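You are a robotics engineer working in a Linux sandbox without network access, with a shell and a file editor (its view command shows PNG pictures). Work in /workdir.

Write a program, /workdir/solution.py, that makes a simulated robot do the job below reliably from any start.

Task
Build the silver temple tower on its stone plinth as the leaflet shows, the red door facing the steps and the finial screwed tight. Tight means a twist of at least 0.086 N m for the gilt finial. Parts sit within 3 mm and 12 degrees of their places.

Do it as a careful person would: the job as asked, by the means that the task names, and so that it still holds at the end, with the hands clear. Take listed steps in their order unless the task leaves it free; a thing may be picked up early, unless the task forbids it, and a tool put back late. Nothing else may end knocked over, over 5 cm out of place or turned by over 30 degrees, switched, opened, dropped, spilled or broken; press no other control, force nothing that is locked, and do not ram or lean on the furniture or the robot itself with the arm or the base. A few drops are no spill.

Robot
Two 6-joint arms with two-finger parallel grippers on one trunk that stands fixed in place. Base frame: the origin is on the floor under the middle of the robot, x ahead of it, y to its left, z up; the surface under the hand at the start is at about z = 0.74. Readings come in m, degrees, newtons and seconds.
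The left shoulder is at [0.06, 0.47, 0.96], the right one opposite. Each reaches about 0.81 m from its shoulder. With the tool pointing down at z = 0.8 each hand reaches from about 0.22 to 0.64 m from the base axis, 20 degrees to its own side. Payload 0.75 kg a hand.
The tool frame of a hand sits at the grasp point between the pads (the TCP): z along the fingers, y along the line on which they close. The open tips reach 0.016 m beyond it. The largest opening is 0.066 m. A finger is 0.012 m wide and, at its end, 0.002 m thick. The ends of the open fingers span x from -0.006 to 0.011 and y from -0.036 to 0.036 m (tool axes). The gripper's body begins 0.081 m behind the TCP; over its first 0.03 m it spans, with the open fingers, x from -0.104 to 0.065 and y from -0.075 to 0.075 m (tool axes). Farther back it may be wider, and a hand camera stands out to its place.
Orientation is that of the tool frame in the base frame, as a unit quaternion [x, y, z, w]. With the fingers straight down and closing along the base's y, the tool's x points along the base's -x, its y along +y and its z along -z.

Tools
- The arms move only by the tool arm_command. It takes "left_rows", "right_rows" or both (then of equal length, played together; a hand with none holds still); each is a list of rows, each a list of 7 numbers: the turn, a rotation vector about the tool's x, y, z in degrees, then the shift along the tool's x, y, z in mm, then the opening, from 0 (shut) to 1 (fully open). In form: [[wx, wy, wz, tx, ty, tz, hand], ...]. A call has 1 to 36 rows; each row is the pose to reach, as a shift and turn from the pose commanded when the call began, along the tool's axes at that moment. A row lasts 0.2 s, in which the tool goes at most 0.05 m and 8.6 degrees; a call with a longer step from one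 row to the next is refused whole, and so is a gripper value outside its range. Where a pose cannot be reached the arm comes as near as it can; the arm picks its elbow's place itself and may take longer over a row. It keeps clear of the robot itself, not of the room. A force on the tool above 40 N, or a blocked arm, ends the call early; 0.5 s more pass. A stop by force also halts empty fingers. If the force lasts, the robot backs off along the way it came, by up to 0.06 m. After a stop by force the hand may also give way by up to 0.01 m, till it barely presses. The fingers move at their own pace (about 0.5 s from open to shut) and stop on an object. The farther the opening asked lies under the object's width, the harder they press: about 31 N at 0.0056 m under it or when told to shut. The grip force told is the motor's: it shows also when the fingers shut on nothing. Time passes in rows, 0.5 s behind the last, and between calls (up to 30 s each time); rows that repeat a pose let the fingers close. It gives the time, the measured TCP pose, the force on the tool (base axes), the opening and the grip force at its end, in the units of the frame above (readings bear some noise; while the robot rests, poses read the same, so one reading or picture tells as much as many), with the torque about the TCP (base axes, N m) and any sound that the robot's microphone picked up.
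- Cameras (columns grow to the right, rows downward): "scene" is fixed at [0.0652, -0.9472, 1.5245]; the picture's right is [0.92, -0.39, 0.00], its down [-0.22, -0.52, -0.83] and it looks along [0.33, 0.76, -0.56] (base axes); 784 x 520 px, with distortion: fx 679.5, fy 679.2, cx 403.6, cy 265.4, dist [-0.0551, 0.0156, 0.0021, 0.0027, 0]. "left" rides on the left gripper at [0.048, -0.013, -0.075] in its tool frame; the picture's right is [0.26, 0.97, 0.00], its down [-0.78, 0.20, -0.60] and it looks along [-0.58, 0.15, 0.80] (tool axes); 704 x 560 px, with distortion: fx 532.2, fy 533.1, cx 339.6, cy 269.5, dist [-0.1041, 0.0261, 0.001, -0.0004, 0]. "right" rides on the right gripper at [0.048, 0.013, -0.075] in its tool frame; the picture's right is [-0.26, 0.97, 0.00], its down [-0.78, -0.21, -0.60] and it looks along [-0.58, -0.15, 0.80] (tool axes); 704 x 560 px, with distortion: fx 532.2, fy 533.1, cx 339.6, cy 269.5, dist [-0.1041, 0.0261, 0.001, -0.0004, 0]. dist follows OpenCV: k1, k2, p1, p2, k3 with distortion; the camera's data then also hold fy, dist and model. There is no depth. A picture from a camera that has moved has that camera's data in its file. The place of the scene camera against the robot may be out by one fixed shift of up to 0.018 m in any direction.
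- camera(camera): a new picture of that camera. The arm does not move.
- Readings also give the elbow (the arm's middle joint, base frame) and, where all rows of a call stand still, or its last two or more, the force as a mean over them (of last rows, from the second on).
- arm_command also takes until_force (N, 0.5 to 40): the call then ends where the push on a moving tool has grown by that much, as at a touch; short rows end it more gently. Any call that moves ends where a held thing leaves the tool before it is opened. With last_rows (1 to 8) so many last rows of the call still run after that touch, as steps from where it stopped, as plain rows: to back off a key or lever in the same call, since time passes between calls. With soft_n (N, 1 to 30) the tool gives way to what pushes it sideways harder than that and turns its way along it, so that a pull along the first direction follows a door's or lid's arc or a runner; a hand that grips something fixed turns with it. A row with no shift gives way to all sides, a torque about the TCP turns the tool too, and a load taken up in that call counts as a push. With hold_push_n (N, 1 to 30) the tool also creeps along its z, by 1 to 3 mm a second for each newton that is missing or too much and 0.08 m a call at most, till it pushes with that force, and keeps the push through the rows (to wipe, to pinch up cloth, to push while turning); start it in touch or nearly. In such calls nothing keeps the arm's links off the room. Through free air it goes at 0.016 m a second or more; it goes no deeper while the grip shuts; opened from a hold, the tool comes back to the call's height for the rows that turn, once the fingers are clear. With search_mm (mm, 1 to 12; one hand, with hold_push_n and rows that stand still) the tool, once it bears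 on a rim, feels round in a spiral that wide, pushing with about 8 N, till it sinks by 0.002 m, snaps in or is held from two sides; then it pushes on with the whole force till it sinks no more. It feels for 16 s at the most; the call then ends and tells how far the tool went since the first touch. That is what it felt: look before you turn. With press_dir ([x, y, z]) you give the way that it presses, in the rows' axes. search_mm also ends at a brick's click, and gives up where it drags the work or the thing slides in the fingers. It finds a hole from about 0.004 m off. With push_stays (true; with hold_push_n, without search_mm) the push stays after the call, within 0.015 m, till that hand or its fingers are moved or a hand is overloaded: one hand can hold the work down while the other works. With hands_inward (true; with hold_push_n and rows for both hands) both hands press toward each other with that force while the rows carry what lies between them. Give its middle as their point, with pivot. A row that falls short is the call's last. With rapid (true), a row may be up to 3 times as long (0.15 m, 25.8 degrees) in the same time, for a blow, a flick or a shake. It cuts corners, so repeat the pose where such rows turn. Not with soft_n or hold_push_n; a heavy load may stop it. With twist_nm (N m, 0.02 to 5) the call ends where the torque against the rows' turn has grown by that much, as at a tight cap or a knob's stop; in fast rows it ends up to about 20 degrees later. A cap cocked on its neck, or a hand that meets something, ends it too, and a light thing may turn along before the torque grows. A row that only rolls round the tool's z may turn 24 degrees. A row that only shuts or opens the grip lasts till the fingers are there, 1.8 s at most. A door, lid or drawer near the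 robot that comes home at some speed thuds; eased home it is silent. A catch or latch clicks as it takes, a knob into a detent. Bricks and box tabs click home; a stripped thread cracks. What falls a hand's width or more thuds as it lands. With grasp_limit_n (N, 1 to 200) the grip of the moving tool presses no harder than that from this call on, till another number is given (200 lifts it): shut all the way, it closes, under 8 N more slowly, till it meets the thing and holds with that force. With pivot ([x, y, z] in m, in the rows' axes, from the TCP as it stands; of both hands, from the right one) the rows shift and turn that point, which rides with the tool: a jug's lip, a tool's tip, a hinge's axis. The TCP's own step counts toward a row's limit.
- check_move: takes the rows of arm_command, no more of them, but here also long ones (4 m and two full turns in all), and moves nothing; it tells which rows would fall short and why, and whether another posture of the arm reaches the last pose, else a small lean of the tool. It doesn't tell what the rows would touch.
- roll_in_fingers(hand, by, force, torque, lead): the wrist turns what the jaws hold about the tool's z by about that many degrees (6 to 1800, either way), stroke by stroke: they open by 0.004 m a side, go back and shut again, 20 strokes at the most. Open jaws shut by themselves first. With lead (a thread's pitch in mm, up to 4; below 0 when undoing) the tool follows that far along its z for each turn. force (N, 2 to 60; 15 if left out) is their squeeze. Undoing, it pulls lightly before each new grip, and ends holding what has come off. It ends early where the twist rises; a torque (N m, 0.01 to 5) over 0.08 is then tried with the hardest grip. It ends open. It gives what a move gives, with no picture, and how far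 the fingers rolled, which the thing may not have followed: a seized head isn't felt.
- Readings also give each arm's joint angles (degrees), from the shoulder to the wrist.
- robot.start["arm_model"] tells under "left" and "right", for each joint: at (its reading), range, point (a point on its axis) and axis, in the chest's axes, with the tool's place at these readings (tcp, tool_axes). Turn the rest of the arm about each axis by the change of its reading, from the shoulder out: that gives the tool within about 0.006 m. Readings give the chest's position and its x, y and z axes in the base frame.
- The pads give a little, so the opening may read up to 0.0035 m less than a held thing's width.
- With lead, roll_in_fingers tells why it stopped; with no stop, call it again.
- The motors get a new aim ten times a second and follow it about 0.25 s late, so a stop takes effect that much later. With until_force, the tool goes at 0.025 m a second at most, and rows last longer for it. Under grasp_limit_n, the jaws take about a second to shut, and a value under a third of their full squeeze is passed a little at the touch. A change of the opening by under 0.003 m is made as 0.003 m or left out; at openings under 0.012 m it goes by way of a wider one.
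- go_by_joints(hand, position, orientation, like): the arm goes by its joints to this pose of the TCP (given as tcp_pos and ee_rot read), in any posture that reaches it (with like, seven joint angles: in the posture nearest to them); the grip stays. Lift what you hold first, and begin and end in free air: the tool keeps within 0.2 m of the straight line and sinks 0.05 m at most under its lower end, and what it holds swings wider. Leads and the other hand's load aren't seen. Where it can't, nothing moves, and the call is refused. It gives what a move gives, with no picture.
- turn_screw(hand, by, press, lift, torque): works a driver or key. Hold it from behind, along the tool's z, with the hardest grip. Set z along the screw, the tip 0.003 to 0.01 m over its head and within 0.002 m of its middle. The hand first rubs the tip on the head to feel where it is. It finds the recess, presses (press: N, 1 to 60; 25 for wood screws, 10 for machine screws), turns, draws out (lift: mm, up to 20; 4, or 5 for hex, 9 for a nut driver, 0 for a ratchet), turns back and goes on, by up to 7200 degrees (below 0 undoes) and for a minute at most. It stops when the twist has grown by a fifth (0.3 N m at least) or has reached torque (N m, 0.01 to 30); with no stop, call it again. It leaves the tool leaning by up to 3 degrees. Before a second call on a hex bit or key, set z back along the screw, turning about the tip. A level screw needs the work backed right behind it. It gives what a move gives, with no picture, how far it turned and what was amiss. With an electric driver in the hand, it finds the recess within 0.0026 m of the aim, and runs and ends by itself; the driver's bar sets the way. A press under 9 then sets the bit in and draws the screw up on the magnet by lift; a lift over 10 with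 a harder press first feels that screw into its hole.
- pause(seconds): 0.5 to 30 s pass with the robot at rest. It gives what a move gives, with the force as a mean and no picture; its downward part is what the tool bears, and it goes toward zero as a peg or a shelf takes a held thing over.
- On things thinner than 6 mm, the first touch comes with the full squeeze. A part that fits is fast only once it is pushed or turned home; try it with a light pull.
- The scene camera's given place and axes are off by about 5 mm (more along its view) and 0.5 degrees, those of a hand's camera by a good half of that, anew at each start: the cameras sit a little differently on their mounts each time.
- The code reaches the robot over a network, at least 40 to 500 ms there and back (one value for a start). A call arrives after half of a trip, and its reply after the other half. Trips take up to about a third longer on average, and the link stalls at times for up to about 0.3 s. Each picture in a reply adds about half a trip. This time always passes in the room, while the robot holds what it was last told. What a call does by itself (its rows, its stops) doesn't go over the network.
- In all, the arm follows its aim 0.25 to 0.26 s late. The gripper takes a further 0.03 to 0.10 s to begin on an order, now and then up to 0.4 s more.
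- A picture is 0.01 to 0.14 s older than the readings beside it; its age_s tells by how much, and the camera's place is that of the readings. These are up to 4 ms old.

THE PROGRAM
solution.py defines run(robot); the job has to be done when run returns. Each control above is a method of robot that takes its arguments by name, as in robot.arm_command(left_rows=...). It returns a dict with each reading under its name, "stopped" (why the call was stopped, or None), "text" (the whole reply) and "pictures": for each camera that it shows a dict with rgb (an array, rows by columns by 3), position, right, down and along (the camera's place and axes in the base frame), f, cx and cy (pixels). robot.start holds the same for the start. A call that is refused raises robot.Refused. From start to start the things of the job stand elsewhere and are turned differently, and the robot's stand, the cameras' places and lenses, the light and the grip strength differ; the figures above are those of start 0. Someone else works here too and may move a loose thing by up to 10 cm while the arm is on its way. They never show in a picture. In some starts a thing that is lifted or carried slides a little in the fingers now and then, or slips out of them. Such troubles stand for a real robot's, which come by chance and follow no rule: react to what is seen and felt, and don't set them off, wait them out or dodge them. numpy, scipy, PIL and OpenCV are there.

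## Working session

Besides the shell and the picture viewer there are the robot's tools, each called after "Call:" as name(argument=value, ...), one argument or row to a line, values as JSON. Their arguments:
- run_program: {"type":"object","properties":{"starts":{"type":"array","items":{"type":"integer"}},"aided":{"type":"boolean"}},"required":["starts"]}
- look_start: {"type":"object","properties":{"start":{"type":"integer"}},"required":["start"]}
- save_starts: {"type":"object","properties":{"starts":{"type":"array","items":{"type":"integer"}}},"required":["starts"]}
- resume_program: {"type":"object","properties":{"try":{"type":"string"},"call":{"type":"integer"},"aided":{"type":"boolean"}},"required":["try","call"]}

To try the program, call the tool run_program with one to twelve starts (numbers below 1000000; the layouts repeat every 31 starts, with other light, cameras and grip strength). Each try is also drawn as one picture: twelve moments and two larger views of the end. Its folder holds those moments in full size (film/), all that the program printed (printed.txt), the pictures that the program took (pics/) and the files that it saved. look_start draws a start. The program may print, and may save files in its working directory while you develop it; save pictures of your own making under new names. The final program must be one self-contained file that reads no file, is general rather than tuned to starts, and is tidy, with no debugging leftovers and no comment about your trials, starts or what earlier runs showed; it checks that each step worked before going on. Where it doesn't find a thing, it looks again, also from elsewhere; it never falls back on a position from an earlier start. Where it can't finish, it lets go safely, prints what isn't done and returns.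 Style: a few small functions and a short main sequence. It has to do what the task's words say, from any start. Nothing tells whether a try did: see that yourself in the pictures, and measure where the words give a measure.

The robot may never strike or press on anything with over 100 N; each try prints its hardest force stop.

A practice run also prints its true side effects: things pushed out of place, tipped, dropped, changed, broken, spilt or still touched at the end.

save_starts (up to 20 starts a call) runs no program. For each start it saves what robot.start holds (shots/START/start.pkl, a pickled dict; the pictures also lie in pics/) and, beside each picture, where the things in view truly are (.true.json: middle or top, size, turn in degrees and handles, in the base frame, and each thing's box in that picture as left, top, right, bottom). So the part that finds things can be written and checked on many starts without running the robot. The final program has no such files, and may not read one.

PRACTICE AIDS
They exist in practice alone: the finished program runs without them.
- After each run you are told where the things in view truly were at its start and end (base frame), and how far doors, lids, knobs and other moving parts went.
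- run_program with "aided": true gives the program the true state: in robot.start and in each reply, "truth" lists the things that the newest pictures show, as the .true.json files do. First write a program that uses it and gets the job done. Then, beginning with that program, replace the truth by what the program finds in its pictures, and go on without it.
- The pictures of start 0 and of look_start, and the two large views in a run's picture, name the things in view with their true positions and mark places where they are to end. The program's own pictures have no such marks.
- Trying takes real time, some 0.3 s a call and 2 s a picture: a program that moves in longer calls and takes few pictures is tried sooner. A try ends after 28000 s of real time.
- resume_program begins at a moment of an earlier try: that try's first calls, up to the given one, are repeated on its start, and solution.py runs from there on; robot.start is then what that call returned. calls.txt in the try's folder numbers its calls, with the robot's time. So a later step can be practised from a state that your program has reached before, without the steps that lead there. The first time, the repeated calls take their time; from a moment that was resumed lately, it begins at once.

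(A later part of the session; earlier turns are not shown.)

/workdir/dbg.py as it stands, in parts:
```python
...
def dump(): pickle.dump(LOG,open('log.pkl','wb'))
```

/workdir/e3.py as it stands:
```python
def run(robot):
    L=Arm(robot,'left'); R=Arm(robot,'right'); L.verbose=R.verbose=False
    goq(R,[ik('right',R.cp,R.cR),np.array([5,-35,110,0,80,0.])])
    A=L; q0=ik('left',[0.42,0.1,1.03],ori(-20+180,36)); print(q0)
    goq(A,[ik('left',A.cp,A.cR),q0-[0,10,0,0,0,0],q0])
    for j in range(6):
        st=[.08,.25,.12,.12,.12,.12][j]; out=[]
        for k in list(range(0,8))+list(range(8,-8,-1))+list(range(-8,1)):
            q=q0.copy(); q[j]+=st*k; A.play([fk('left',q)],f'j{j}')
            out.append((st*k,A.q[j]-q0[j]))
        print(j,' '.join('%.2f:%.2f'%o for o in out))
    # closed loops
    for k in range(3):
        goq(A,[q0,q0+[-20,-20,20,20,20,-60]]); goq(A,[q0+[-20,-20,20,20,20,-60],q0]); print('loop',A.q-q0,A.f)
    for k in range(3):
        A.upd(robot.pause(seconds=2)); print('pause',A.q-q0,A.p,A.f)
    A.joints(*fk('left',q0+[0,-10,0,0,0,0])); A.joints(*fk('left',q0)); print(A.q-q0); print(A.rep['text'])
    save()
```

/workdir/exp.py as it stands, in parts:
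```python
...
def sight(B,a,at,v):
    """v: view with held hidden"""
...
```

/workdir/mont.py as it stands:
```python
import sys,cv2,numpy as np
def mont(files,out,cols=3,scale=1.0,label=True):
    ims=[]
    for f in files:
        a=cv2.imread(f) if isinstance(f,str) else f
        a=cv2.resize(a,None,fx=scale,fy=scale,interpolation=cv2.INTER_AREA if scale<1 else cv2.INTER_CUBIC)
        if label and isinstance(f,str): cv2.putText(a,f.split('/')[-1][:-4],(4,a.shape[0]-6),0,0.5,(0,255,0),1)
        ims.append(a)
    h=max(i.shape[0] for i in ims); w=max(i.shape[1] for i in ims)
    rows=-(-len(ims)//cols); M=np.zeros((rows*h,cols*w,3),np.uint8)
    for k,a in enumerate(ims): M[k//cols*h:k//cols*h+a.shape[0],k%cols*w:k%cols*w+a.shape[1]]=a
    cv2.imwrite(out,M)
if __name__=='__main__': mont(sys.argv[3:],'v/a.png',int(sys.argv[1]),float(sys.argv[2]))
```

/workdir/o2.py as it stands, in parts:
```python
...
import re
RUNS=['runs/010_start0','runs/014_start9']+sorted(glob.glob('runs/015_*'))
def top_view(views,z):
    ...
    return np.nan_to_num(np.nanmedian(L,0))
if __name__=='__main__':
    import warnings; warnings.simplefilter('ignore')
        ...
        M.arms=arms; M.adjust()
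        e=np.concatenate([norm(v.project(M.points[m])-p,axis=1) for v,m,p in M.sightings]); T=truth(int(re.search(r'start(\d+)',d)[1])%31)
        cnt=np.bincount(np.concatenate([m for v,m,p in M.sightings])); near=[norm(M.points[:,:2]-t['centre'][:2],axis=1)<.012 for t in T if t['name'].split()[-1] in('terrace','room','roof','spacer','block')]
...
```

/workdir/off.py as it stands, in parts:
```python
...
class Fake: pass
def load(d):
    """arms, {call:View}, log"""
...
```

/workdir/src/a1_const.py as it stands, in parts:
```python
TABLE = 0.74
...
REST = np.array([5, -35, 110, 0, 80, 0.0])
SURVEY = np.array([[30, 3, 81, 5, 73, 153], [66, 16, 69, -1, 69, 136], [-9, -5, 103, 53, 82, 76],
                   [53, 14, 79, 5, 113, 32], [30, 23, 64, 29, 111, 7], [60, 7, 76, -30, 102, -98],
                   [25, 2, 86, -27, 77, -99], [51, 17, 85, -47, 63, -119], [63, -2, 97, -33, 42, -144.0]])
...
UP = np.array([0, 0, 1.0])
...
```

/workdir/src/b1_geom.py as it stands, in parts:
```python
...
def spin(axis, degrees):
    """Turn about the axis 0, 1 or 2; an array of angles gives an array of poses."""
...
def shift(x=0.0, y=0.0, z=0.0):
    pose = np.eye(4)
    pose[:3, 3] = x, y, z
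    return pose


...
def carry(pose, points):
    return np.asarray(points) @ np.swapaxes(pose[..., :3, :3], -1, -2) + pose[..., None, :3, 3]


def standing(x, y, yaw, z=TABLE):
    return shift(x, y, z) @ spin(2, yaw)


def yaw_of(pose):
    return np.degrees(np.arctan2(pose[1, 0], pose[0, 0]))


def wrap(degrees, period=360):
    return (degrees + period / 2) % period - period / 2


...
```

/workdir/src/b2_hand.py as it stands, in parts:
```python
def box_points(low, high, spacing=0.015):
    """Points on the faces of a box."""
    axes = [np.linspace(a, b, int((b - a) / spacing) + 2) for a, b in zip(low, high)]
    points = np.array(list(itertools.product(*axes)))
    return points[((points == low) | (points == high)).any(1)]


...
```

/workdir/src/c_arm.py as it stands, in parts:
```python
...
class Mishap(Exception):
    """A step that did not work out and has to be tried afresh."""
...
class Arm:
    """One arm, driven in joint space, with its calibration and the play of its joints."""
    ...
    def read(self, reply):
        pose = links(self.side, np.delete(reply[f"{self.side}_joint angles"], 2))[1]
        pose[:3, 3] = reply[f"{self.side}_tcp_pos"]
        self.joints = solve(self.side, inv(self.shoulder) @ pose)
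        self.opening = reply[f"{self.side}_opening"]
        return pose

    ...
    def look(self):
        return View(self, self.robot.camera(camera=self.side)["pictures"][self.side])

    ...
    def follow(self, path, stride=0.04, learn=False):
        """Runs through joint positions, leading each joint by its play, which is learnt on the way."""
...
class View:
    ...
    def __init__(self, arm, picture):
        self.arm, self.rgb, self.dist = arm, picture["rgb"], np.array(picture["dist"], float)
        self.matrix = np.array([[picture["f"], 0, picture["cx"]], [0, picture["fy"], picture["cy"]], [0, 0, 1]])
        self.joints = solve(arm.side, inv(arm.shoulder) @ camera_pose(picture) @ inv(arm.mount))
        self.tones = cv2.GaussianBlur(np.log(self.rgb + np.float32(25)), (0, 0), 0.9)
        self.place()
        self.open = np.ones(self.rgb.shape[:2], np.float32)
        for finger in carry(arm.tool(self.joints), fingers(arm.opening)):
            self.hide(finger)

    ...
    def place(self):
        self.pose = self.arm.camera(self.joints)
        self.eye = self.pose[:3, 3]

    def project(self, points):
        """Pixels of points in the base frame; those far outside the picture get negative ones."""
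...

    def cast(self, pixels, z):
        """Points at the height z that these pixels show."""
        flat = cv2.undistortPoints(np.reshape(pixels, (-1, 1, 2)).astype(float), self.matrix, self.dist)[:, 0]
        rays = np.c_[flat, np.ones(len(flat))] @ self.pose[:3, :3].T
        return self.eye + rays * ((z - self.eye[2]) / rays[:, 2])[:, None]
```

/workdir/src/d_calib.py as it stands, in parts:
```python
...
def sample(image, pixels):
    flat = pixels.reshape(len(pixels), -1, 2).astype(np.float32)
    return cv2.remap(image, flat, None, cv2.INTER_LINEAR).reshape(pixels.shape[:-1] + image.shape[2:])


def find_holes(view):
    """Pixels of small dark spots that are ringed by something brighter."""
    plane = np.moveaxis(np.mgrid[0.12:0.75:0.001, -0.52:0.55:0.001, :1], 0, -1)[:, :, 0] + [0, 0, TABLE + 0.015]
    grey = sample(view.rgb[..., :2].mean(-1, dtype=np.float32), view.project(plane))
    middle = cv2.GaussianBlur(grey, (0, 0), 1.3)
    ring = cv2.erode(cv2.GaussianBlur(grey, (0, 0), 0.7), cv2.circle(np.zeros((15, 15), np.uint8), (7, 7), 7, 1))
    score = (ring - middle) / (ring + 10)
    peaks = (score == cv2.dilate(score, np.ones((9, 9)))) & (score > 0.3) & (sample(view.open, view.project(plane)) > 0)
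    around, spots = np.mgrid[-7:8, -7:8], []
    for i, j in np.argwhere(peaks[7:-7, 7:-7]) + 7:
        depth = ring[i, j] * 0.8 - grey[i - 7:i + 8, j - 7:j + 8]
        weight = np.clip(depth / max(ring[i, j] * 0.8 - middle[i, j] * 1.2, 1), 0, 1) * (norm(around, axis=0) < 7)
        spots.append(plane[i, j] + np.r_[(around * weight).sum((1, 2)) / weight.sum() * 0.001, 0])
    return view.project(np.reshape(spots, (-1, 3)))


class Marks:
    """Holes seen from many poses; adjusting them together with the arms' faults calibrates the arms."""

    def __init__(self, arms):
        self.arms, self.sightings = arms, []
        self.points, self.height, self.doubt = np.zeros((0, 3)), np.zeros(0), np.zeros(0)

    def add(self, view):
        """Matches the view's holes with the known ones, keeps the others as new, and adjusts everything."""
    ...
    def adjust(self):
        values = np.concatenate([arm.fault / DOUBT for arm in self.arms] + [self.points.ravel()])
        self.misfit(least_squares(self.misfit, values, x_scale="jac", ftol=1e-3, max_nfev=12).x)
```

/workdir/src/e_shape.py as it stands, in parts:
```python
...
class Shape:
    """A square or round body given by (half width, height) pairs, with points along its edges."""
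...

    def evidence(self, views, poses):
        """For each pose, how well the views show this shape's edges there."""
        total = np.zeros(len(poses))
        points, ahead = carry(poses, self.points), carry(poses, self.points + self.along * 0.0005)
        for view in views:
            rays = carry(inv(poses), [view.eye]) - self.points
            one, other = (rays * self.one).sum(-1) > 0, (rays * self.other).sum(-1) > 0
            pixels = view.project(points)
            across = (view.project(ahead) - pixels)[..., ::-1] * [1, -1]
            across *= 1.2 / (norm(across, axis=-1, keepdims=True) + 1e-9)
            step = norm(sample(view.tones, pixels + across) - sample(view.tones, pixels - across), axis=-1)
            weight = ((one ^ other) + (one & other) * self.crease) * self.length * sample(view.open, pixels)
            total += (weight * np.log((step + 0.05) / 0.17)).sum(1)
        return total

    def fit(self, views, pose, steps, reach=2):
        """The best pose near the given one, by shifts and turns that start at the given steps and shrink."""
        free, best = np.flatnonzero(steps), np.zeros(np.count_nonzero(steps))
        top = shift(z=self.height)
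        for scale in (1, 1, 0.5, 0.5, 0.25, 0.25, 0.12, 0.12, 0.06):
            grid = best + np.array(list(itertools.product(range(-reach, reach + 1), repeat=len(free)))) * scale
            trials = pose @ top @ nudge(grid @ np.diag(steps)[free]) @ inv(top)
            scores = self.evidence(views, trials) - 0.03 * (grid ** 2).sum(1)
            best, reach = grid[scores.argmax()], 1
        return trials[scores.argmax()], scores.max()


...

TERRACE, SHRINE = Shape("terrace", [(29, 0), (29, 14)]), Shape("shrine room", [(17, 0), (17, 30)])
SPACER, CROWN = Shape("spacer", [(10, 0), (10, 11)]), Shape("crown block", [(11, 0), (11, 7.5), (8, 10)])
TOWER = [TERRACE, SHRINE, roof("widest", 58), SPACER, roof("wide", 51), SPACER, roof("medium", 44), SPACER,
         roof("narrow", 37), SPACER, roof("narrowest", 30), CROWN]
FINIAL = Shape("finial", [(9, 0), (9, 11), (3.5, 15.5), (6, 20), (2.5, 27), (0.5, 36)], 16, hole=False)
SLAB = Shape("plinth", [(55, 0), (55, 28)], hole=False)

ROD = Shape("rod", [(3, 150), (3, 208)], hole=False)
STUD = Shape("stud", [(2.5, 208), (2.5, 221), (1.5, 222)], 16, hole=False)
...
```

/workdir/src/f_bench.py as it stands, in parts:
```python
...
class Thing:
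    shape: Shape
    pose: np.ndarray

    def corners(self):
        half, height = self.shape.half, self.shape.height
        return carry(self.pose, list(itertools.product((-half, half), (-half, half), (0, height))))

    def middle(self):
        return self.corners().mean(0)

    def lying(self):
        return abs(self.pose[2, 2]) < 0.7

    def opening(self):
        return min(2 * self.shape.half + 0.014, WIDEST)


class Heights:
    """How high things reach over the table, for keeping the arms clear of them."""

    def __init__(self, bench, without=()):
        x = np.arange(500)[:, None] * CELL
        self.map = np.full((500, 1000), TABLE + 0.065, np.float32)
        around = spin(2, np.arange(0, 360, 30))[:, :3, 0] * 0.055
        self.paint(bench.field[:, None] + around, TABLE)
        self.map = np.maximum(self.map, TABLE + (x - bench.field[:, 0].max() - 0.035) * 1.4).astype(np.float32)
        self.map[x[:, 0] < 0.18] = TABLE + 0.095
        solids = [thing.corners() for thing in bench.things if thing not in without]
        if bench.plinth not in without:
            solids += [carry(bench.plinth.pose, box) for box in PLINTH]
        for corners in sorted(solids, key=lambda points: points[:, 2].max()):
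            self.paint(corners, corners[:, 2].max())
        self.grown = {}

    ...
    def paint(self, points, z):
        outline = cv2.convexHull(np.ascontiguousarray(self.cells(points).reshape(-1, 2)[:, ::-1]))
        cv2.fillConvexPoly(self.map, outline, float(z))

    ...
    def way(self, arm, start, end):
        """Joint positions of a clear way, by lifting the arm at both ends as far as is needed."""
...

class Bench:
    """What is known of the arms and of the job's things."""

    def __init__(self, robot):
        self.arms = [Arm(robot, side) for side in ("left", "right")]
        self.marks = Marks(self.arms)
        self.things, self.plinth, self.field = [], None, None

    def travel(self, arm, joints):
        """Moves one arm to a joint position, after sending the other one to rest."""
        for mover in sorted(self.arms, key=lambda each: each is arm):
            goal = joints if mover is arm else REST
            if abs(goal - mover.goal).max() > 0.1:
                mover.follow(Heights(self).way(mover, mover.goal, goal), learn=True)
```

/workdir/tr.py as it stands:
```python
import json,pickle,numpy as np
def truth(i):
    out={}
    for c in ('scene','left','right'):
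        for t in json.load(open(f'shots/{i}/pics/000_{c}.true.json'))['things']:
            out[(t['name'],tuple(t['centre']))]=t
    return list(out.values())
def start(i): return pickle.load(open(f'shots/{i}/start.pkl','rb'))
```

View /workdir/v/a.png

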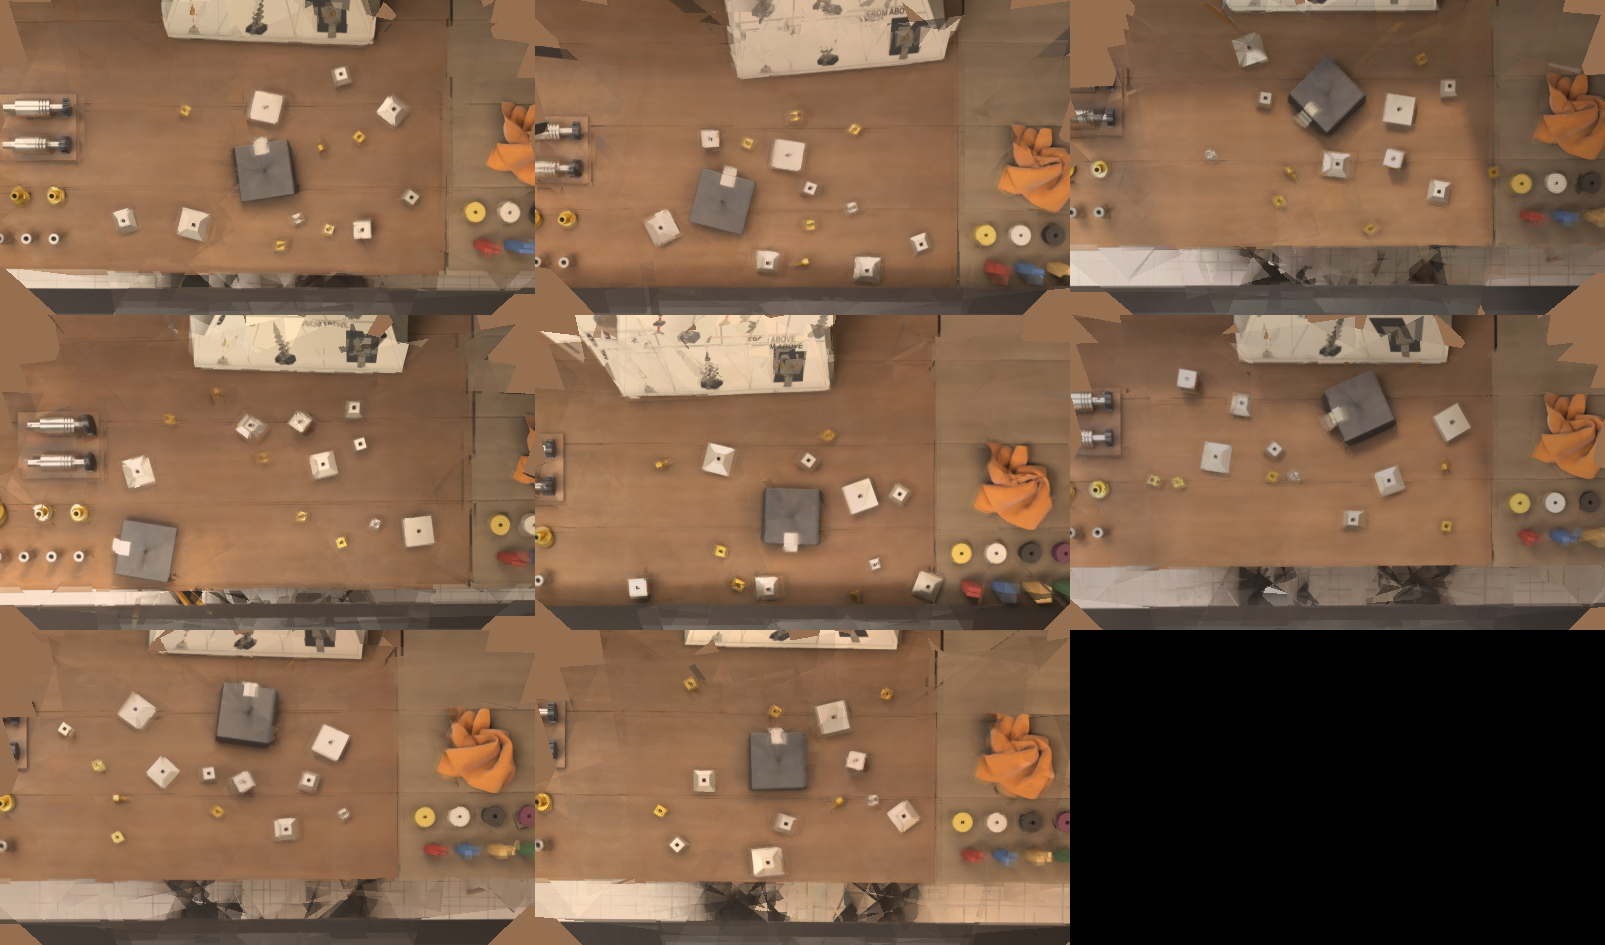

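```bash
cd /workdir && python3 - <<'E'
s=open('/workdir/src/d_calib.py').read()
s=s.replace('''    flat = pixels.reshape(len(pixels), -1, 2).astype(np.float32)
    return cv2.remap(image, flat, None, cv2.INTER_LINEAR).reshape(pixels.shape[:-1] + image.shape[2:])
''','''    """The image's values at an array of pixels; 0 outside it."""
    count = pixels.size // 2
    rows = np.resize(pixels.astype(np.float32), (count // 256 + 1, 256, 2))
    values = cv2.remap(image, rows, None, cv2.INTER_LINEAR).reshape((-1,) + image.shape[2:])
    return values[:count].reshape(pixels.shape[:-1] + image.shape[2:])


def table_grid(spacing, height):
    x, y = np.mgrid[0.12:0.75:spacing, -0.52:0.55:spacing]
    return np.dstack([x, y, np.full(x.shape, TABLE + height)])


def peaks(score, size, least):
    """Indices of the local maxima above a least value, the highest first."""
    found = (score == cv2.dilate(score, np.ones((size, size)))) & (score > least)
    return np.argwhere(found)[np.argsort(-score[found])]
''')
i=s.index('    plane = np.moveaxis'); j=s.index('        depth = ring')
s=s[:i]+'''    plane = table_grid(0.001, 0.015)
    pixels = view.project(plane)
    grey = sample(view.rgb[..., :2].mean(-1, dtype=np.float32), pixels)
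    middle = cv2.GaussianBlur(grey, (0, 0), 1.3)
    ring = cv2.erode(cv2.GaussianBlur(grey, (0, 0), 0.7), cv2.circle(np.zeros((15, 15), np.uint8), (7, 7), 7, 1))
    score = (ring - middle) / (ring + 10) * sample(view.open, pixels)
    around, spots = np.mgrid[-7:8, -7:8], []
    for i, j in peaks(score[7:-7, 7:-7], 9, 0.3) + 7:
'''+s[j:]
s=s.replace('''    def __init__(self, arms):
        self.arms, self.sightings = arms, []
        self.points, self.height, self.doubt = np.zeros((0, 3)), np.zeros(0), np.zeros(0)
''','''    def __init__(self, views, arms=()):
        self.arms, self.sightings = arms, []
        self.points, self.height, self.doubt = np.zeros((0, 3)), np.zeros(0), np.zeros(0)
        for view in views:
            self.add(view)
''')
open('/workdir/src/d_calib.py','w').write(s)
s=open('/workdir/src/e_shape.py').read()
i=s.index("    def evidence("); j=s.index("    def fit(")
s=s[:i]+'''    def evidence(self, views, poses):
        """For each pose, how well the views show this shape's edges there, and how much edge was in sight."""
        total, seen = np.zeros((2, len(poses)))
        for view in views:
            rays = carry(inv(poses), [view.eye]) - self.points
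            one, other = (np.einsum("pij,ij->pi", rays, normals) > 0 for normals in (self.one, self.other))
            weight = ((one ^ other) + (one & other) * self.crease) * self.length
            shown = np.nonzero(weight)
            pixels, ahead = (view.project(carry(poses, self.points + self.along * gap)[shown]) for gap in (0, 0.0005))
            across = (ahead - pixels)[:, ::-1] * [1, -1]
            across *= 1.2 / (norm(across, axis=1, keepdims=True) + 1e-9)
            step = norm(sample(view.tones, pixels + across) - sample(view.tones, pixels - across), axis=1)
            weight = weight[shown] * sample(view.open, pixels)
            total += np.bincount(shown[0], weight * np.log((step + 0.05) / 0.17), len(poses))
            seen += np.bincount(shown[0], weight, len(poses))
        return total, seen

'''+s[j:]
s=s.replace('''            scores = self.evidence(views, trials) - 0.03 * (grid ** 2).sum(1)
            best, reach = grid[scores.argmax()], 1
        return trials[scores.argmax()], scores.max()
''','''            total, seen = self.evidence(views, trials)
            choice = (total - 0.03 * (grid ** 2).sum(1)).argmax()
            best, reach = grid[choice], 1
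        return trials[choice], total[choice] / (seen[choice] + 1)
''').replace('''"""The best pose near the given one, by shifts and turns that start at the given steps and shrink."""''','''"""The best pose near the given one, searched in shrinking steps, and how crisp its edges are."""''')
open('/workdir/src/e_shape.py','w').write(s)
s=open('/workdir/src/c_arm.py').read()
s=s.replace('''        self.open = np.ones(self.rgb.shape[:2], np.float32)
''','''        self.open = np.pad(np.ones(np.subtract(self.rgb.shape[:2], 8), np.float32), 4)
''')
s=s.replace('''    def cast(self''','''    def shows(self, point):
        return sample(self.open, self.project(point)) > 0.5

    def cast(self''')
open('/workdir/src/c_arm.py','w').write(s)
E
cat > o3.py <<'E'
from off import *
import re
RUNS=['runs/010_start0','runs/014_start9']+sorted(glob.glob('runs/015_*')); cal=pickle.load(open('cal.pkl','rb'))
def data(d):
    arms,V,L=load(d); vs=list(V.values())[:18]
    for a,f in zip(arms,cal[d]): a.fault=f
    for v in vs: v.place()
    return arms,vs,truth(int(re.search(r'start(\d+)',d)[1])%31)
if __name__=='__main__':
  kinds=list(dict.fromkeys(TOWER)); rows=[]; doors=[]
  for d in RUNS:
    arms,vs,T=data(d); M=Marks(vs)
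    for m,p in enumerate(M.points):
        ws=[v for v,marks,_ in M.sightings if m in marks]
        if len(ws)<2: continue
        tt=min(T,key=lambda t:norm(p[:2]-t['centre'][:2])); name=tt['name'].replace('silver ','').replace('gilt ','') if norm(p[:2]-tt['centre'][:2])<.012 else '-'
        yaws=np.arange(0,90,3.); ev=np.array([k.evidence(ws,shift(*p[:2],p[2]-k.height)@spin(2,yaws)) for k in kinds]); tot=ev[:,0]/len(ws); q=ev[:,0]/(ev[:,1]+1)
        y=yaws[tot[3].argmax()]; ring=carry(shift(*p)@spin(2,y),box_points((-.0085,-.0085,0),(.0085,.0085,0),.004)); ring=ring[abs(ring-p).max(1)>.0059]
        gold=np.mean([np.median(sample(v.tones,v.project(ring))@[0,1,-1]) for v in ws])
        rows.append((d,name,len(ws),p[2],tot.max(1),tot.max(1)-tot.mean(1),q.max(1),gold))
        if name=='shrine room':
            P=standing(*p[:2],tt['yaw'],p[2]-.03); out=[]
            for k in range(4):
                F=P@spin(2,90*k); pts=carry(F,[[x,-.017,z] for x in(-.003,0,.003) for z in(.008,.012,.016)]); r=[]
                for v in vs:
                    e=v.eye-pts[4]; s=-F[:3,1]@e/norm(e)
                    if s>.12 and v.shows(pts).all(): r.append('%.2f:%.2f'%(s,np.median(sample(v.tones,v.project(pts))@[1,-1,0])))
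                out.append(' '.join(r))
            print(d[-7:],' | '.join(out))
  pickle.dump(rows,open('rows.pkl','wb'))
  names=[k.name for k in kinds]
  for i,n in enumerate(names):
    R=[r for r in rows if r[1]==n]; O=[r for r in rows if r[1]!=n and r[1] in names]; F=[r for r in rows if r[1] not in names]
    f=lambda R,j:'%.1f..%.1f'%(min(r[j][i] for r in R),max(r[j][i] for r in R))
    print(n,'z %.4f..%.4f'%(min(r[3] for r in R),max(r[3] for r in R)),'gold %.2f..%.2f'%(min(r[7] for r in R),max(r[7] for r in R)),'| tot',f(R,4),f(O,4),f(F,4),'| con',f(R,5),f(O,5),f(F,5),'| q',f(R,6),f(O,6),f(F,6),'margin %.1f'%min(r[4][i]-np.delete(r[4],i).max() for r in R))
E
OMP_NUM_THREADS=1 python3 o3.py
```

```text
_start0  | 0.42:0.18 | 0.31:0.10 0.20:0.07 0.13:0.04 0.28:0.09 | 0.41:0.09 0.14:0.04
_start9 0.37:0.53 0.16:0.38 0.69:0.77 0.49:0.69 |  | 0.39:0.15 0.38:0.15 | 0.42:0.16 0.51:0.13 0.24:0.08 0.28:0.11 0.20:0.08 0.27:0.08
start47 0.37:0.74 0.25:0.63 0.26:0.61 0.40:0.76 0.37:0.67 0.20:0.49 | 0.20:0.14 0.53:0.24 0.23:0.21 0.28:0.21 0.21:0.19 0.49:0.23 | 0.17:0.12 | 0.55:0.17 0.31:0.14 0.13:0.08
start51 0.24:0.39 0.16:0.10 0.58:0.68 0.52:0.55 0.47:0.61 0.43:0.57 0.55:0.66 0.29:0.52 0.28:0.07 | 0.19:0.11 0.24:0.13 | 0.22:0.11 0.49:0.16 0.27:0.13 | 0.56:0.15 0.51:0.16 0.47:0.13 0.32:0.17 0.25:0.11
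start55 0.23:0.57 0.64:0.87 0.39:0.71 0.27:0.06 | 0.43:0.15 |  | 
start58 0.20:0.48 0.58:0.60 0.32:0.43 0.38:0.57 0.79:0.71 |  |  | 0.29:0.15 0.46:0.24 0.63:0.21 0.33:0.17 0.28:0.15 0.21:0.22
start73 0.40:0.49 0.26:0.52 0.13:0.35 0.37:0.51 0.39:0.59 0.33:0.50 | 0.39:0.17 | 0.16:0.04 0.23:0.09 0.29:0.10 0.13:0.03 | 0.25:0.11 0.53:0.15 0.40:0.13 0.37:0.11 0.51:0.14 0.18:0.06 0.15:0.04
start92 0.56:0.83 0.24:0.38 0.32:0.63 0.27:0.55 0.57:0.76 0.17:0.45 |  | 0.53:0.09 0.71:0.13 0.27:0.06 | 0.48:0.14 0.32:0.13 0.35:0.13 0.47:0.12 0.47:0.09 0.18:0.02 0.22:0.02 0.28:0.05
terrace z 0.7523..0.7548 gold 0.02..0.09 | tot 48.3..57.6 -22.1..35.2 -16.1..3.0 | con 33.3..47.1 0.5..29.1 0.6..4.3 | q 1.3..1.5 -0.6..1.0 -0.4..0.1 margin 36.4
shrine room z 0.7676..0.7701 gold 0.00..0.09 | tot 31.8..42.6 -12.8..17.2 -5.7..16.9 | con 14.7..26.9 0.5..8.3 0.9..5.4 | q 1.1..1.4 -0.4..0.6 -0.2..0.6 margin 23.7
widest roof z 0.7535..0.7572 gold 0.00..0.09 | tot 35.9..52.8 -17.5..19.2 -21.0..-0.5 | con 28.8..48.2 1.2..20.4 1.0..3.9 | q 0.9..1.2 -0.4..0.4 -0.5..-0.0 margin 14.4
spacer z 0.7479..0.7530 gold 0.04..0.77 | tot 13.4..28.6 -4.8..23.7 0.3..17.7 | con 4.6..10.1 0.2..6.2 0.3..2.0 | q 0.8..1.5 -0.3..1.3 0.0..1.0 margin 2.2
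wide roof z 0.7552..0.7572 gold 0.01..0.06 | tot 36.5..48.6 -13.3..18.0 -10.5..0.7 | con 26.6..37.0 0.9..9.9 0.7..4.3 | q 0.9..1.2 -0.4..0.5 -0.3..0.0 margin 22.4
medium roof z 0.7536..0.7579 gold 0.01..0.09 | tot 29.8..42.5 -11.4..16.1 -6.0..11.1 | con 17.3..28.9 0.7..8.6 0.4..3.9 | q 0.8..1.2 -0.3..0.5 -0.2..0.3 margin 14.6
narrow roof z 0.7555..0.7578 gold 0.01..0.11 | tot 27.9..37.9 -17.4..26.1 -1.0..18.0 | con 16.1..21.8 0.6..11.8 0.7..3.3 | q 0.9..1.2 -0.5..0.8 -0.0..0.6 margin 10.8
narrowest roof z 0.7555..0.7577 gold 0.01..0.08 | tot 23.8..30.3 -15.5..24.2 0.5..20.4 | con 11.0..14.3 0.3..7.5 0.4..3.5 | q 0.9..1.1 -0.5..0.9 0.0..0.8 margin 5.1
crown block z 0.7486..0.7503 gold 0.03..0.09 | tot 22.8..28.5 -10.2..24.2 -2.4..20.4 | con 7.1..9.8 0.5..7.9 0.3..2.8 | q 1.0..1.2 -0.4..1.1 -0.1..0.9 margin 3.8
```

```bash
cd /workdir && python3 - <<'E'
s=open('/workdir/src/e_shape.py').read()
i=s.index('ROD = Shape')
s=s[:i]+'''ROD = Shape("rod", [(3, 160), (3, 208)], hole=False)
STUD = Shape("stud", [(2.5, 208), (2.5, 221), (1.5, 222)], 16, hole=False)

'''
open('/workdir/src/e_shape.py','w').write(s)
s=open('/workdir/src/f_bench.py').read()
i=s.index("        self.paint(bench.field[:, None]"); j=s.index("        for corners in sorted(solids")
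s=s[:i]+'''        self.paint(bench.field[:, None] + around, TABLE)
        self.map = np.maximum(self.map, TABLE + (x - bench.field[:, 0].max() - 0.035) * 1.4).astype(np.float32)
        self.map[x[:, 0] < 0.18] = TABLE + 0.095
        solids = [thing.corners() for thing in bench.things if thing is not without]
        if tower:
            solids += [bench.footprint(bench.plinth),
                       carry(bench.plinth, box_points((-0.03, -0.03, 0), (0.03, 0.03, bench.level()), 1)),
                       carry(bench.plinth, box_points((-0.005, -0.005, 0), (0.005, 0.005, bench.summit()), 1))]
'''+s[j:]
s=s.replace("def __init__(self, bench, without=()):","def __init__(self, bench, without=None, tower=True):")
i=s.index("class Bench:")
s=s[:i]+'''class Bench:
    """What is known of the arms and of the job's things."""

    def __init__(self, robot):
        self.robot, self.arms = robot, [Arm(robot, side) for side in ("left", "right")]
        self.todo = TOWER + [FINIAL]
        self.things, self.plinth, self.field, self.surveyed = [], None, None, False

    def level(self):
        """Height of the tower so far."""
        return SLAB.height + sum(shape.height for shape in TOWER[:len(TOWER) + 1 - len(self.todo)])

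    def summit(self):
        return STUD.height if len(self.todo) > 1 else self.level() + FINIAL.height

    @staticmethod
    def footprint(plinth):
        steps = box_points((-0.015, -0.075, 0), (0.015, 0, SLAB.height), 1)
        return np.vstack([Thing(SLAB, plinth).corners(), carry(plinth, steps)])

    def travel(self, arm, joints):
        """Moves one arm to a joint position, after sending the other one to rest."""
        for mover in sorted(self.arms, key=lambda each: each is arm):
            goal = joints if mover is arm else REST
            if abs(goal - mover.goal).max() > 0.1:
                mover.follow(Heights(self).way(mover, mover.goal, goal) if self.surveyed else [goal], learn=True)

'''
s=s.replace('''    pose: np.ndarray

    def corners''','''    pose: np.ndarray
    door_known: bool = False

    def corners''')
open('/workdir/src/f_bench.py','w').write(s)
E
cat > src/g_survey.py <<'E'

# ---------------------------------------------------------------- finding the things

def top_view(views, plane):
    """The plane's colour as most views show it, in log units against the bare wood."""
    layers = []
    for view in views:
        tones, shown = sample(view.tones, view.project(plane)), view.shows(plane)
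        wood = np.median(tones[shown & (plane[..., 0] > 0.25)], 0)
        layers.append(np.ma.array(tones - wood, mask=~shown[..., None].repeat(3, -1)))
    return np.ma.median(np.ma.stack(layers), 0).filled(0).astype(np.float32)


def search(views, shape, poses, steps):
    """Fits the shape from the best of these poses."""
    views = [view for view in views if view.shows(poses[0, :3, 3])]
    return shape.fit(views, poses[shape.evidence(views, poses)[0].argmax()], steps, 1)


def find_plinth(views):
    """The pose of the big grey square, turned so that its bright steps lie toward -y."""
    plane = table_grid(0.004, SLAB.height)
    grey = np.clip(top_view(views, plane) @ np.float32([-1, 0, 1]), 0, 0.35)
    blobs = plane[tuple(peaks(2 * cv2.blur(grey, (23, 23)) - cv2.blur(grey, (43, 43)) * 1.6, 15, 0.1)[:3].T)]
    offsets = np.array([shift(x, y) for x in (-0.003, 0, 0.003) for y in (-0.003, 0, 0.003)])
    turns = spin(2, np.arange(0, 90, 3))[:, None]
    fits = [search(views, SLAB, (shift(x, y, TABLE) @ offsets @ turns).reshape(-1, 4, 4), [0.002, 0.002, 0, 0, 0, 1.5])
            for x, y, _ in blobs]
    print('plinth', [(pose[:2, 3], quality) for pose, quality in fits])
    pose, quality = max(fits, key=lambda fit: fit[1], default=(None, -1))
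    if quality < 0:
        raise Mishap("the plinth is not to be seen")
    sides = pose @ spin(2, np.arange(0, 360, 90))
    patch = carry(sides, box_points((-0.008, -0.052, SLAB.height), (0.008, -0.04, SLAB.height), 0.004))
    brightness = [np.where(view.shows(patch), sample(view.tones, view.project(patch)).sum(-1), np.nan) for view in views]
    return sides[np.nanmedian(np.hstack(brightness), 1).argmax()]


def rate_hole(views, point):
    """For each kind of part, how well it explains the hole at this point, and its pose there."""
    ring = point + spin(2, np.arange(0, 360, 20))[:, :3, 0] * 0.007
    gilt = np.mean([np.median(sample(view.tones, view.project(ring)) @ [0, 1, -1]) for view in views]) > 0.2
    rated = {}
    for shape in set(TOWER):
        poses = shift(*point - UP * shape.height) @ spin(2, np.arange(0, 90, 3))
        total = shape.evidence(views, poses)[0] / len(views)
        squareness = total.max() - total.mean()
        if squareness > 3 and abs(point[2] - TABLE - shape.height) < 0.007:
            rated[shape] = total.max() + squareness + 8 * (gilt and shape is SPACER), poses[total.argmax()]
    return rated


def find_parts(bench, views):
    """The parts that stand on the table, found by their holes; the first time they also refine the calibration."""
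    marks, wanted = Marks(views), bench.todo[:-1]
    seen_in = [[view for view, known, _ in marks.sightings if mark in known] for mark in range(len(marks.points))]
    rated = [rate_hole(seen, point) if len(seen) > 1 else {} for seen, point in zip(seen_in, marks.points)]
    scores = np.array([[rates.get(shape, [0])[0] for rates in rated] for shape in wanted]).reshape(-1, len(rated))
    best = np.array([max((score for score, _ in rates.values()), default=0) for rates in rated])
    scores *= (scores > best - 6) & (scores > 15)
    found = [(wanted[part], mark) for part, mark in zip(*linear_sum_assignment(-scores)) if scores[part, mark]]
    if bench.field is None:
        for shape, mark in found:
            marks.height[mark], marks.doubt[mark] = TABLE + shape.height, 0.0007
        marks.arms = bench.arms
        marks.adjust()
        for view in views:
            view.place()
    return [Thing(shape, shape.fit(seen_in[mark], standing(*marks.points[mark, :2], yaw_of(rated[mark][shape][1])),
                                   [0.0005, 0.0005, 0, 0, 0, 2], 1)[0]) for shape, mark in found]


def find_finial(bench, views):
    """The finial, lying or standing at one of the gilt spots that nothing else explains."""
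    plane = table_grid(0.002, FINIAL.half)
    gilt = cv2.GaussianBlur(top_view(views, plane) @ np.float32([0, 1, -1]), (0, 0), 2)
    spots = plane[tuple(peaks(gilt - cv2.blur(gilt, (21, 21)), 11, 0.04).T)]
    taken = np.array([thing.middle()[:2] for thing in bench.things] + [bench.plinth[:2, 3]])
    gaps = norm(spots[:, None, :2] - taken, axis=-1).min(1)
    lying = np.array([spin(2, yaw) @ spin(1, 90) @ shift(z=-along)
                      for yaw in range(0, 360, 12) for along in (0.006, 0.009, 0.012)])
    fits = []
    for spot in spots[(gaps > 0.02) & (spots[:, 0] > 0.17)][:8]:
        fits.append(search(views, FINIAL, shift(*spot) @ lying, [0, 0.0015, 0.0015, 5, 0, 0]))
        fits.append(search(views, FINIAL, standing(*spot[:2], 0)[None], [0.003, 0.003, 0, 0, 0, 0]))
    print('finial', [(pose[:2, 3], round(quality, 2)) for pose, quality in sorted(fits, key=lambda fit: -fit[1])[:3]])
    pose, quality = max(fits, key=lambda fit: fit[1], default=(None, -1))
    return [Thing(FINIAL, pose)] if quality > 0.3 else []


def survey(bench):
    """Looks the table over with both hands and notes where everything is."""
    views = []
    for arm, joints in itertools.product(bench.arms, SURVEY):
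        bench.travel(arm, joints)
        views.append(arm.look())
    identify(bench, views)


def identify(bench, views):
    if bench.field is None:
        Marks(views, bench.arms)
    bench.things = find_parts(bench, views)
    bench.plinth = find_plinth(views)
    bench.things += find_finial(bench, views)
    if bench.field is None:
        bench.field = np.array([thing.middle() for thing in bench.things] + [bench.plinth[:3, 3]])
    bench.surveyed = True

E
cat > o4.py <<'E'
from off import *
import re
RUNS=sys.argv[1:] or ['runs/010_start0','runs/014_start9']+sorted(glob.glob('runs/015_*'))
for d in RUNS:
    arms,V,L=load(d); vs=list(V.values())[:18]; T=truth(int(re.search(r'start(\d+)',d)[1])%31); r=Fake(); r.start=dict(L[0][1],pictures=L[0][2])
    B=Bench(r); B.arms=arms; t0=time.time(); identify(B,vs); E=[]; Y=[]
    for th in B.things:
        c=th.middle(); tt=min(T,key=lambda t:norm(c[:2]-t['centre'][:2])); E.append(c[:2]-tt['centre'][:2])
        if tt['name'].replace('silver ','').replace('gilt ','')!=th.shape.name: print('WRONG',th.shape.name,tt['name'],c)
        Y.append(wrap(yaw_of(th.pose)-tt['yaw'],90) if th.shape is not FINIAL else wrap(yaw_of(th.pose@spin(1,-90))-tt['yaw']))
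    tt=[t for t in T if 'plinth' in t['name']][0]; E.append((B.plinth@[0,-.009,0,1])[:2]-tt['centre'][:2]); Y.append(wrap(yaw_of(B.plinth)-tt['yaw'])); E=np.array(E)
    print('==',d,len(B.things),'%.0fs'%(time.time()-t0),'err',(norm(E-E.mean(0),axis=1)*1000).round(1),'yaw',np.round(Y).astype(int))
E
OMP_NUM_THREADS=1 python3 o4.py
```

```text
plinth [(array([0.4071, 0.0204]), np.float64(0.7608847774255664)), (array([0.7256, 0.1701]), np.float64(-0.23239973704898348)), (array([0.1594, 0.3969]), np.float64(-0.6737015107067528))]
finial [(array([0.3565, 0.4454]), np.float64(1.11)), (array([0.3568, 0.5197]), np.float64(1.03)), (array([ 0.4488, -0.0932]), np.float64(0.99))]
WRONG finial medium silver roof [0.3565 0.4454 0.758 ]
== runs/010_start0 13 18s err [ 10.6  10.9  10.2  10.4  11.2  11.3  10.5  10.5  10.9  10.1  10.6  11.  138.9  10.6] yaw [ 1 -1  0 -2  0  1  0  0  0 -1  0  0 74 -1]
plinth [(array([0.3462, 0.1748]), np.float64(0.5717925216592816)), (array([0.1226, 0.3828]), np.float64(-0.7159797736484459)), (array([0.1229, 0.1911]), np.float64(-0.6462444485682285))]
finial [(array([0.3103, 0.4936]), np.float64(1.01)), (array([0.3139, 0.4805]), np.float64(0.94)), (array([0.2249, 0.0019]), np.float64(0.86))]
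WRONG finial small brass gear [0.3103 0.4936 0.758 ]
== runs/014_start9 13 17s err [0.4 0.4 0.7 0.4 0.5 0.3 0.5 0.6 0.2 0.5 0.4 0.7 1.7 0.8] yaw [ 0 -2  0  0  0  0  0  1  0  0  0  0 90  0]
plinth [(array([0.5564, 0.0348]), np.float64(0.9610671508183826)), (array([0.2069, 0.5516]), np.float64(-0.807942475858576)), (array([0.7516, 0.1851]), np.float64(-0.3112452699990287))]
finial [(array([0.4091, 0.4943]), np.float64(1.04)), (array([0.4142, 0.1125]), np.float64(0.83)), (array([0.4131, 0.4795]), np.float64(0.81))]
WRONG finial silver crown block [0.4091 0.4943 0.758 ]
== runs/015_start47 13 19s err [ 15.8  16.4  14.9  16.4  16.7  16.9  16.9  17.6  16.9  15.5  15.2  16.4 210.7  15.6] yaw [  0   0   0   0   0   1   0   3   0   2   0   0 -26   0]
plinth [(array([0.2845, 0.2568]), np.float64(0.023954982096915874)), (array([0.695 , 0.1066]), np.float64(-0.23456452100336686)), (array([0.1554, 0.432 ]), np.float64(-0.685620656341705))]
finial [(array([0.3516, 0.4714]), np.float64(1.08)), (array([0.3525, 0.3959]), np.float64(1.04)), (array([0.3573, 0.4572]), np.float64(0.99))]
WRONG finial small brass gear [0.3516 0.4714 0.758 ]
== runs/015_start51 13 20s err [ 6.8  3.8  6.1  6.6  4.8  5.7  4.   5.4  3.8  4.9  4.6  6.2 68.1  8.7] yaw [ 1  1  0 -1  0  1  1  1  0 -2  0  0 90  1]
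plinth [(array([0.3458, 0.036 ]), np.float64(0.7013090931426075)), (array([0.1267, 0.4362]), np.float64(-0.7387492609483741)), (array([ 0.1167, -0.0554]), np.float64(-0.6641996139363191))]
finial [(array([0.3039, 0.544 ]), np.float64(1.01)), (array([0.3073, 0.5318]), np.float64(0.99)), (array([0.4466, 0.3084]), np.float64(0.98))]
WRONG finial silver shrine room [0.3039 0.544  0.758 ]
== runs/015_start55 13 18s err [ 16.9  16.1  16.5  16.4  16.2  15.7  16.1  16.1  16.   16.5  16.3  16.6 211.   15.6] yaw [ 0 -2  0  5  0  0  0 -1  0  1 -1 -1 -4  0]
plinth [(array([ 0.5648, -0.029 ]), np.float64(0.8534208314934378)), (array([0.1973, 0.471 ]), np.float64(-0.7509044788538921)), (array([0.7073, 0.1642]), np.float64(-0.3919661162661848))]
finial [(array([ 0.4408, -0.2028]), np.float64(0.8)), (array([0.4026, 0.4918]), np.float64(0.75)), (array([0.4055, 0.4842]), np.float64(0.75))]
== runs/015_start58 13 18s err [2.3 1.6 0.6 2.9 1.2 2.4 0.9 2.1 1.8 0.9 0.5 0.7 1.5 1.4] yaw [ 1  0  1 -1  0  1  0  0  1  0  0  0  1  0]
plinth [(array([0.5806, 0.0554]), np.float64(0.8399969142666709)), (array([0.7518, 0.1516]), np.float64(-0.30646204278230577)), (array([0.2032, 0.5558]), np.float64(-0.852050622254528))]
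finial [(array([0.4045, 0.532 ]), np.float64(1.1)), (array([0.4031, 0.5443]), np.float64(0.98)), (array([0.4123, 0.3237]), np.float64(0.94))]
WRONG finial gilt spacer [0.4018 0.5498 0.749 ]
== runs/015_start73 13 17s err [ 14.9  14.4  13.3  13.8  13.9  14.   15.4  14.8  15.3  12.9  14.5  15.9 187.3  14.5] yaw [ -1   1   0   1   0   0   1   2   0   0  -1   0 -48   0]
plinth [(array([0.4849, 0.063 ]), np.float64(0.5910153515361306)), (array([ 0.759 , -0.1267]), np.float64(-0.28915184629862173)), (array([0.2003, 0.4481]), np.float64(-0.8034843561185278))]
finial [(array([0.4038, 0.5399]), np.float64(1.0)), (array([ 0.4123, -0.0644]), np.float64(0.97)), (array([0.404 , 0.5265]), np.float64(0.91))]
WRONG finial gilt spacer [0.4037 0.5399 0.758 ]
== runs/015_start92 13 18s err [ 18.   17.8  15.6  16.3  16.4  18.9  17.3  18.7  16.5  18.5  16.4  17.1 224.5  17.6] yaw [  0  -1  -1   0  -1  -1  -1   1   0  -1   0  -1 122   1]
```

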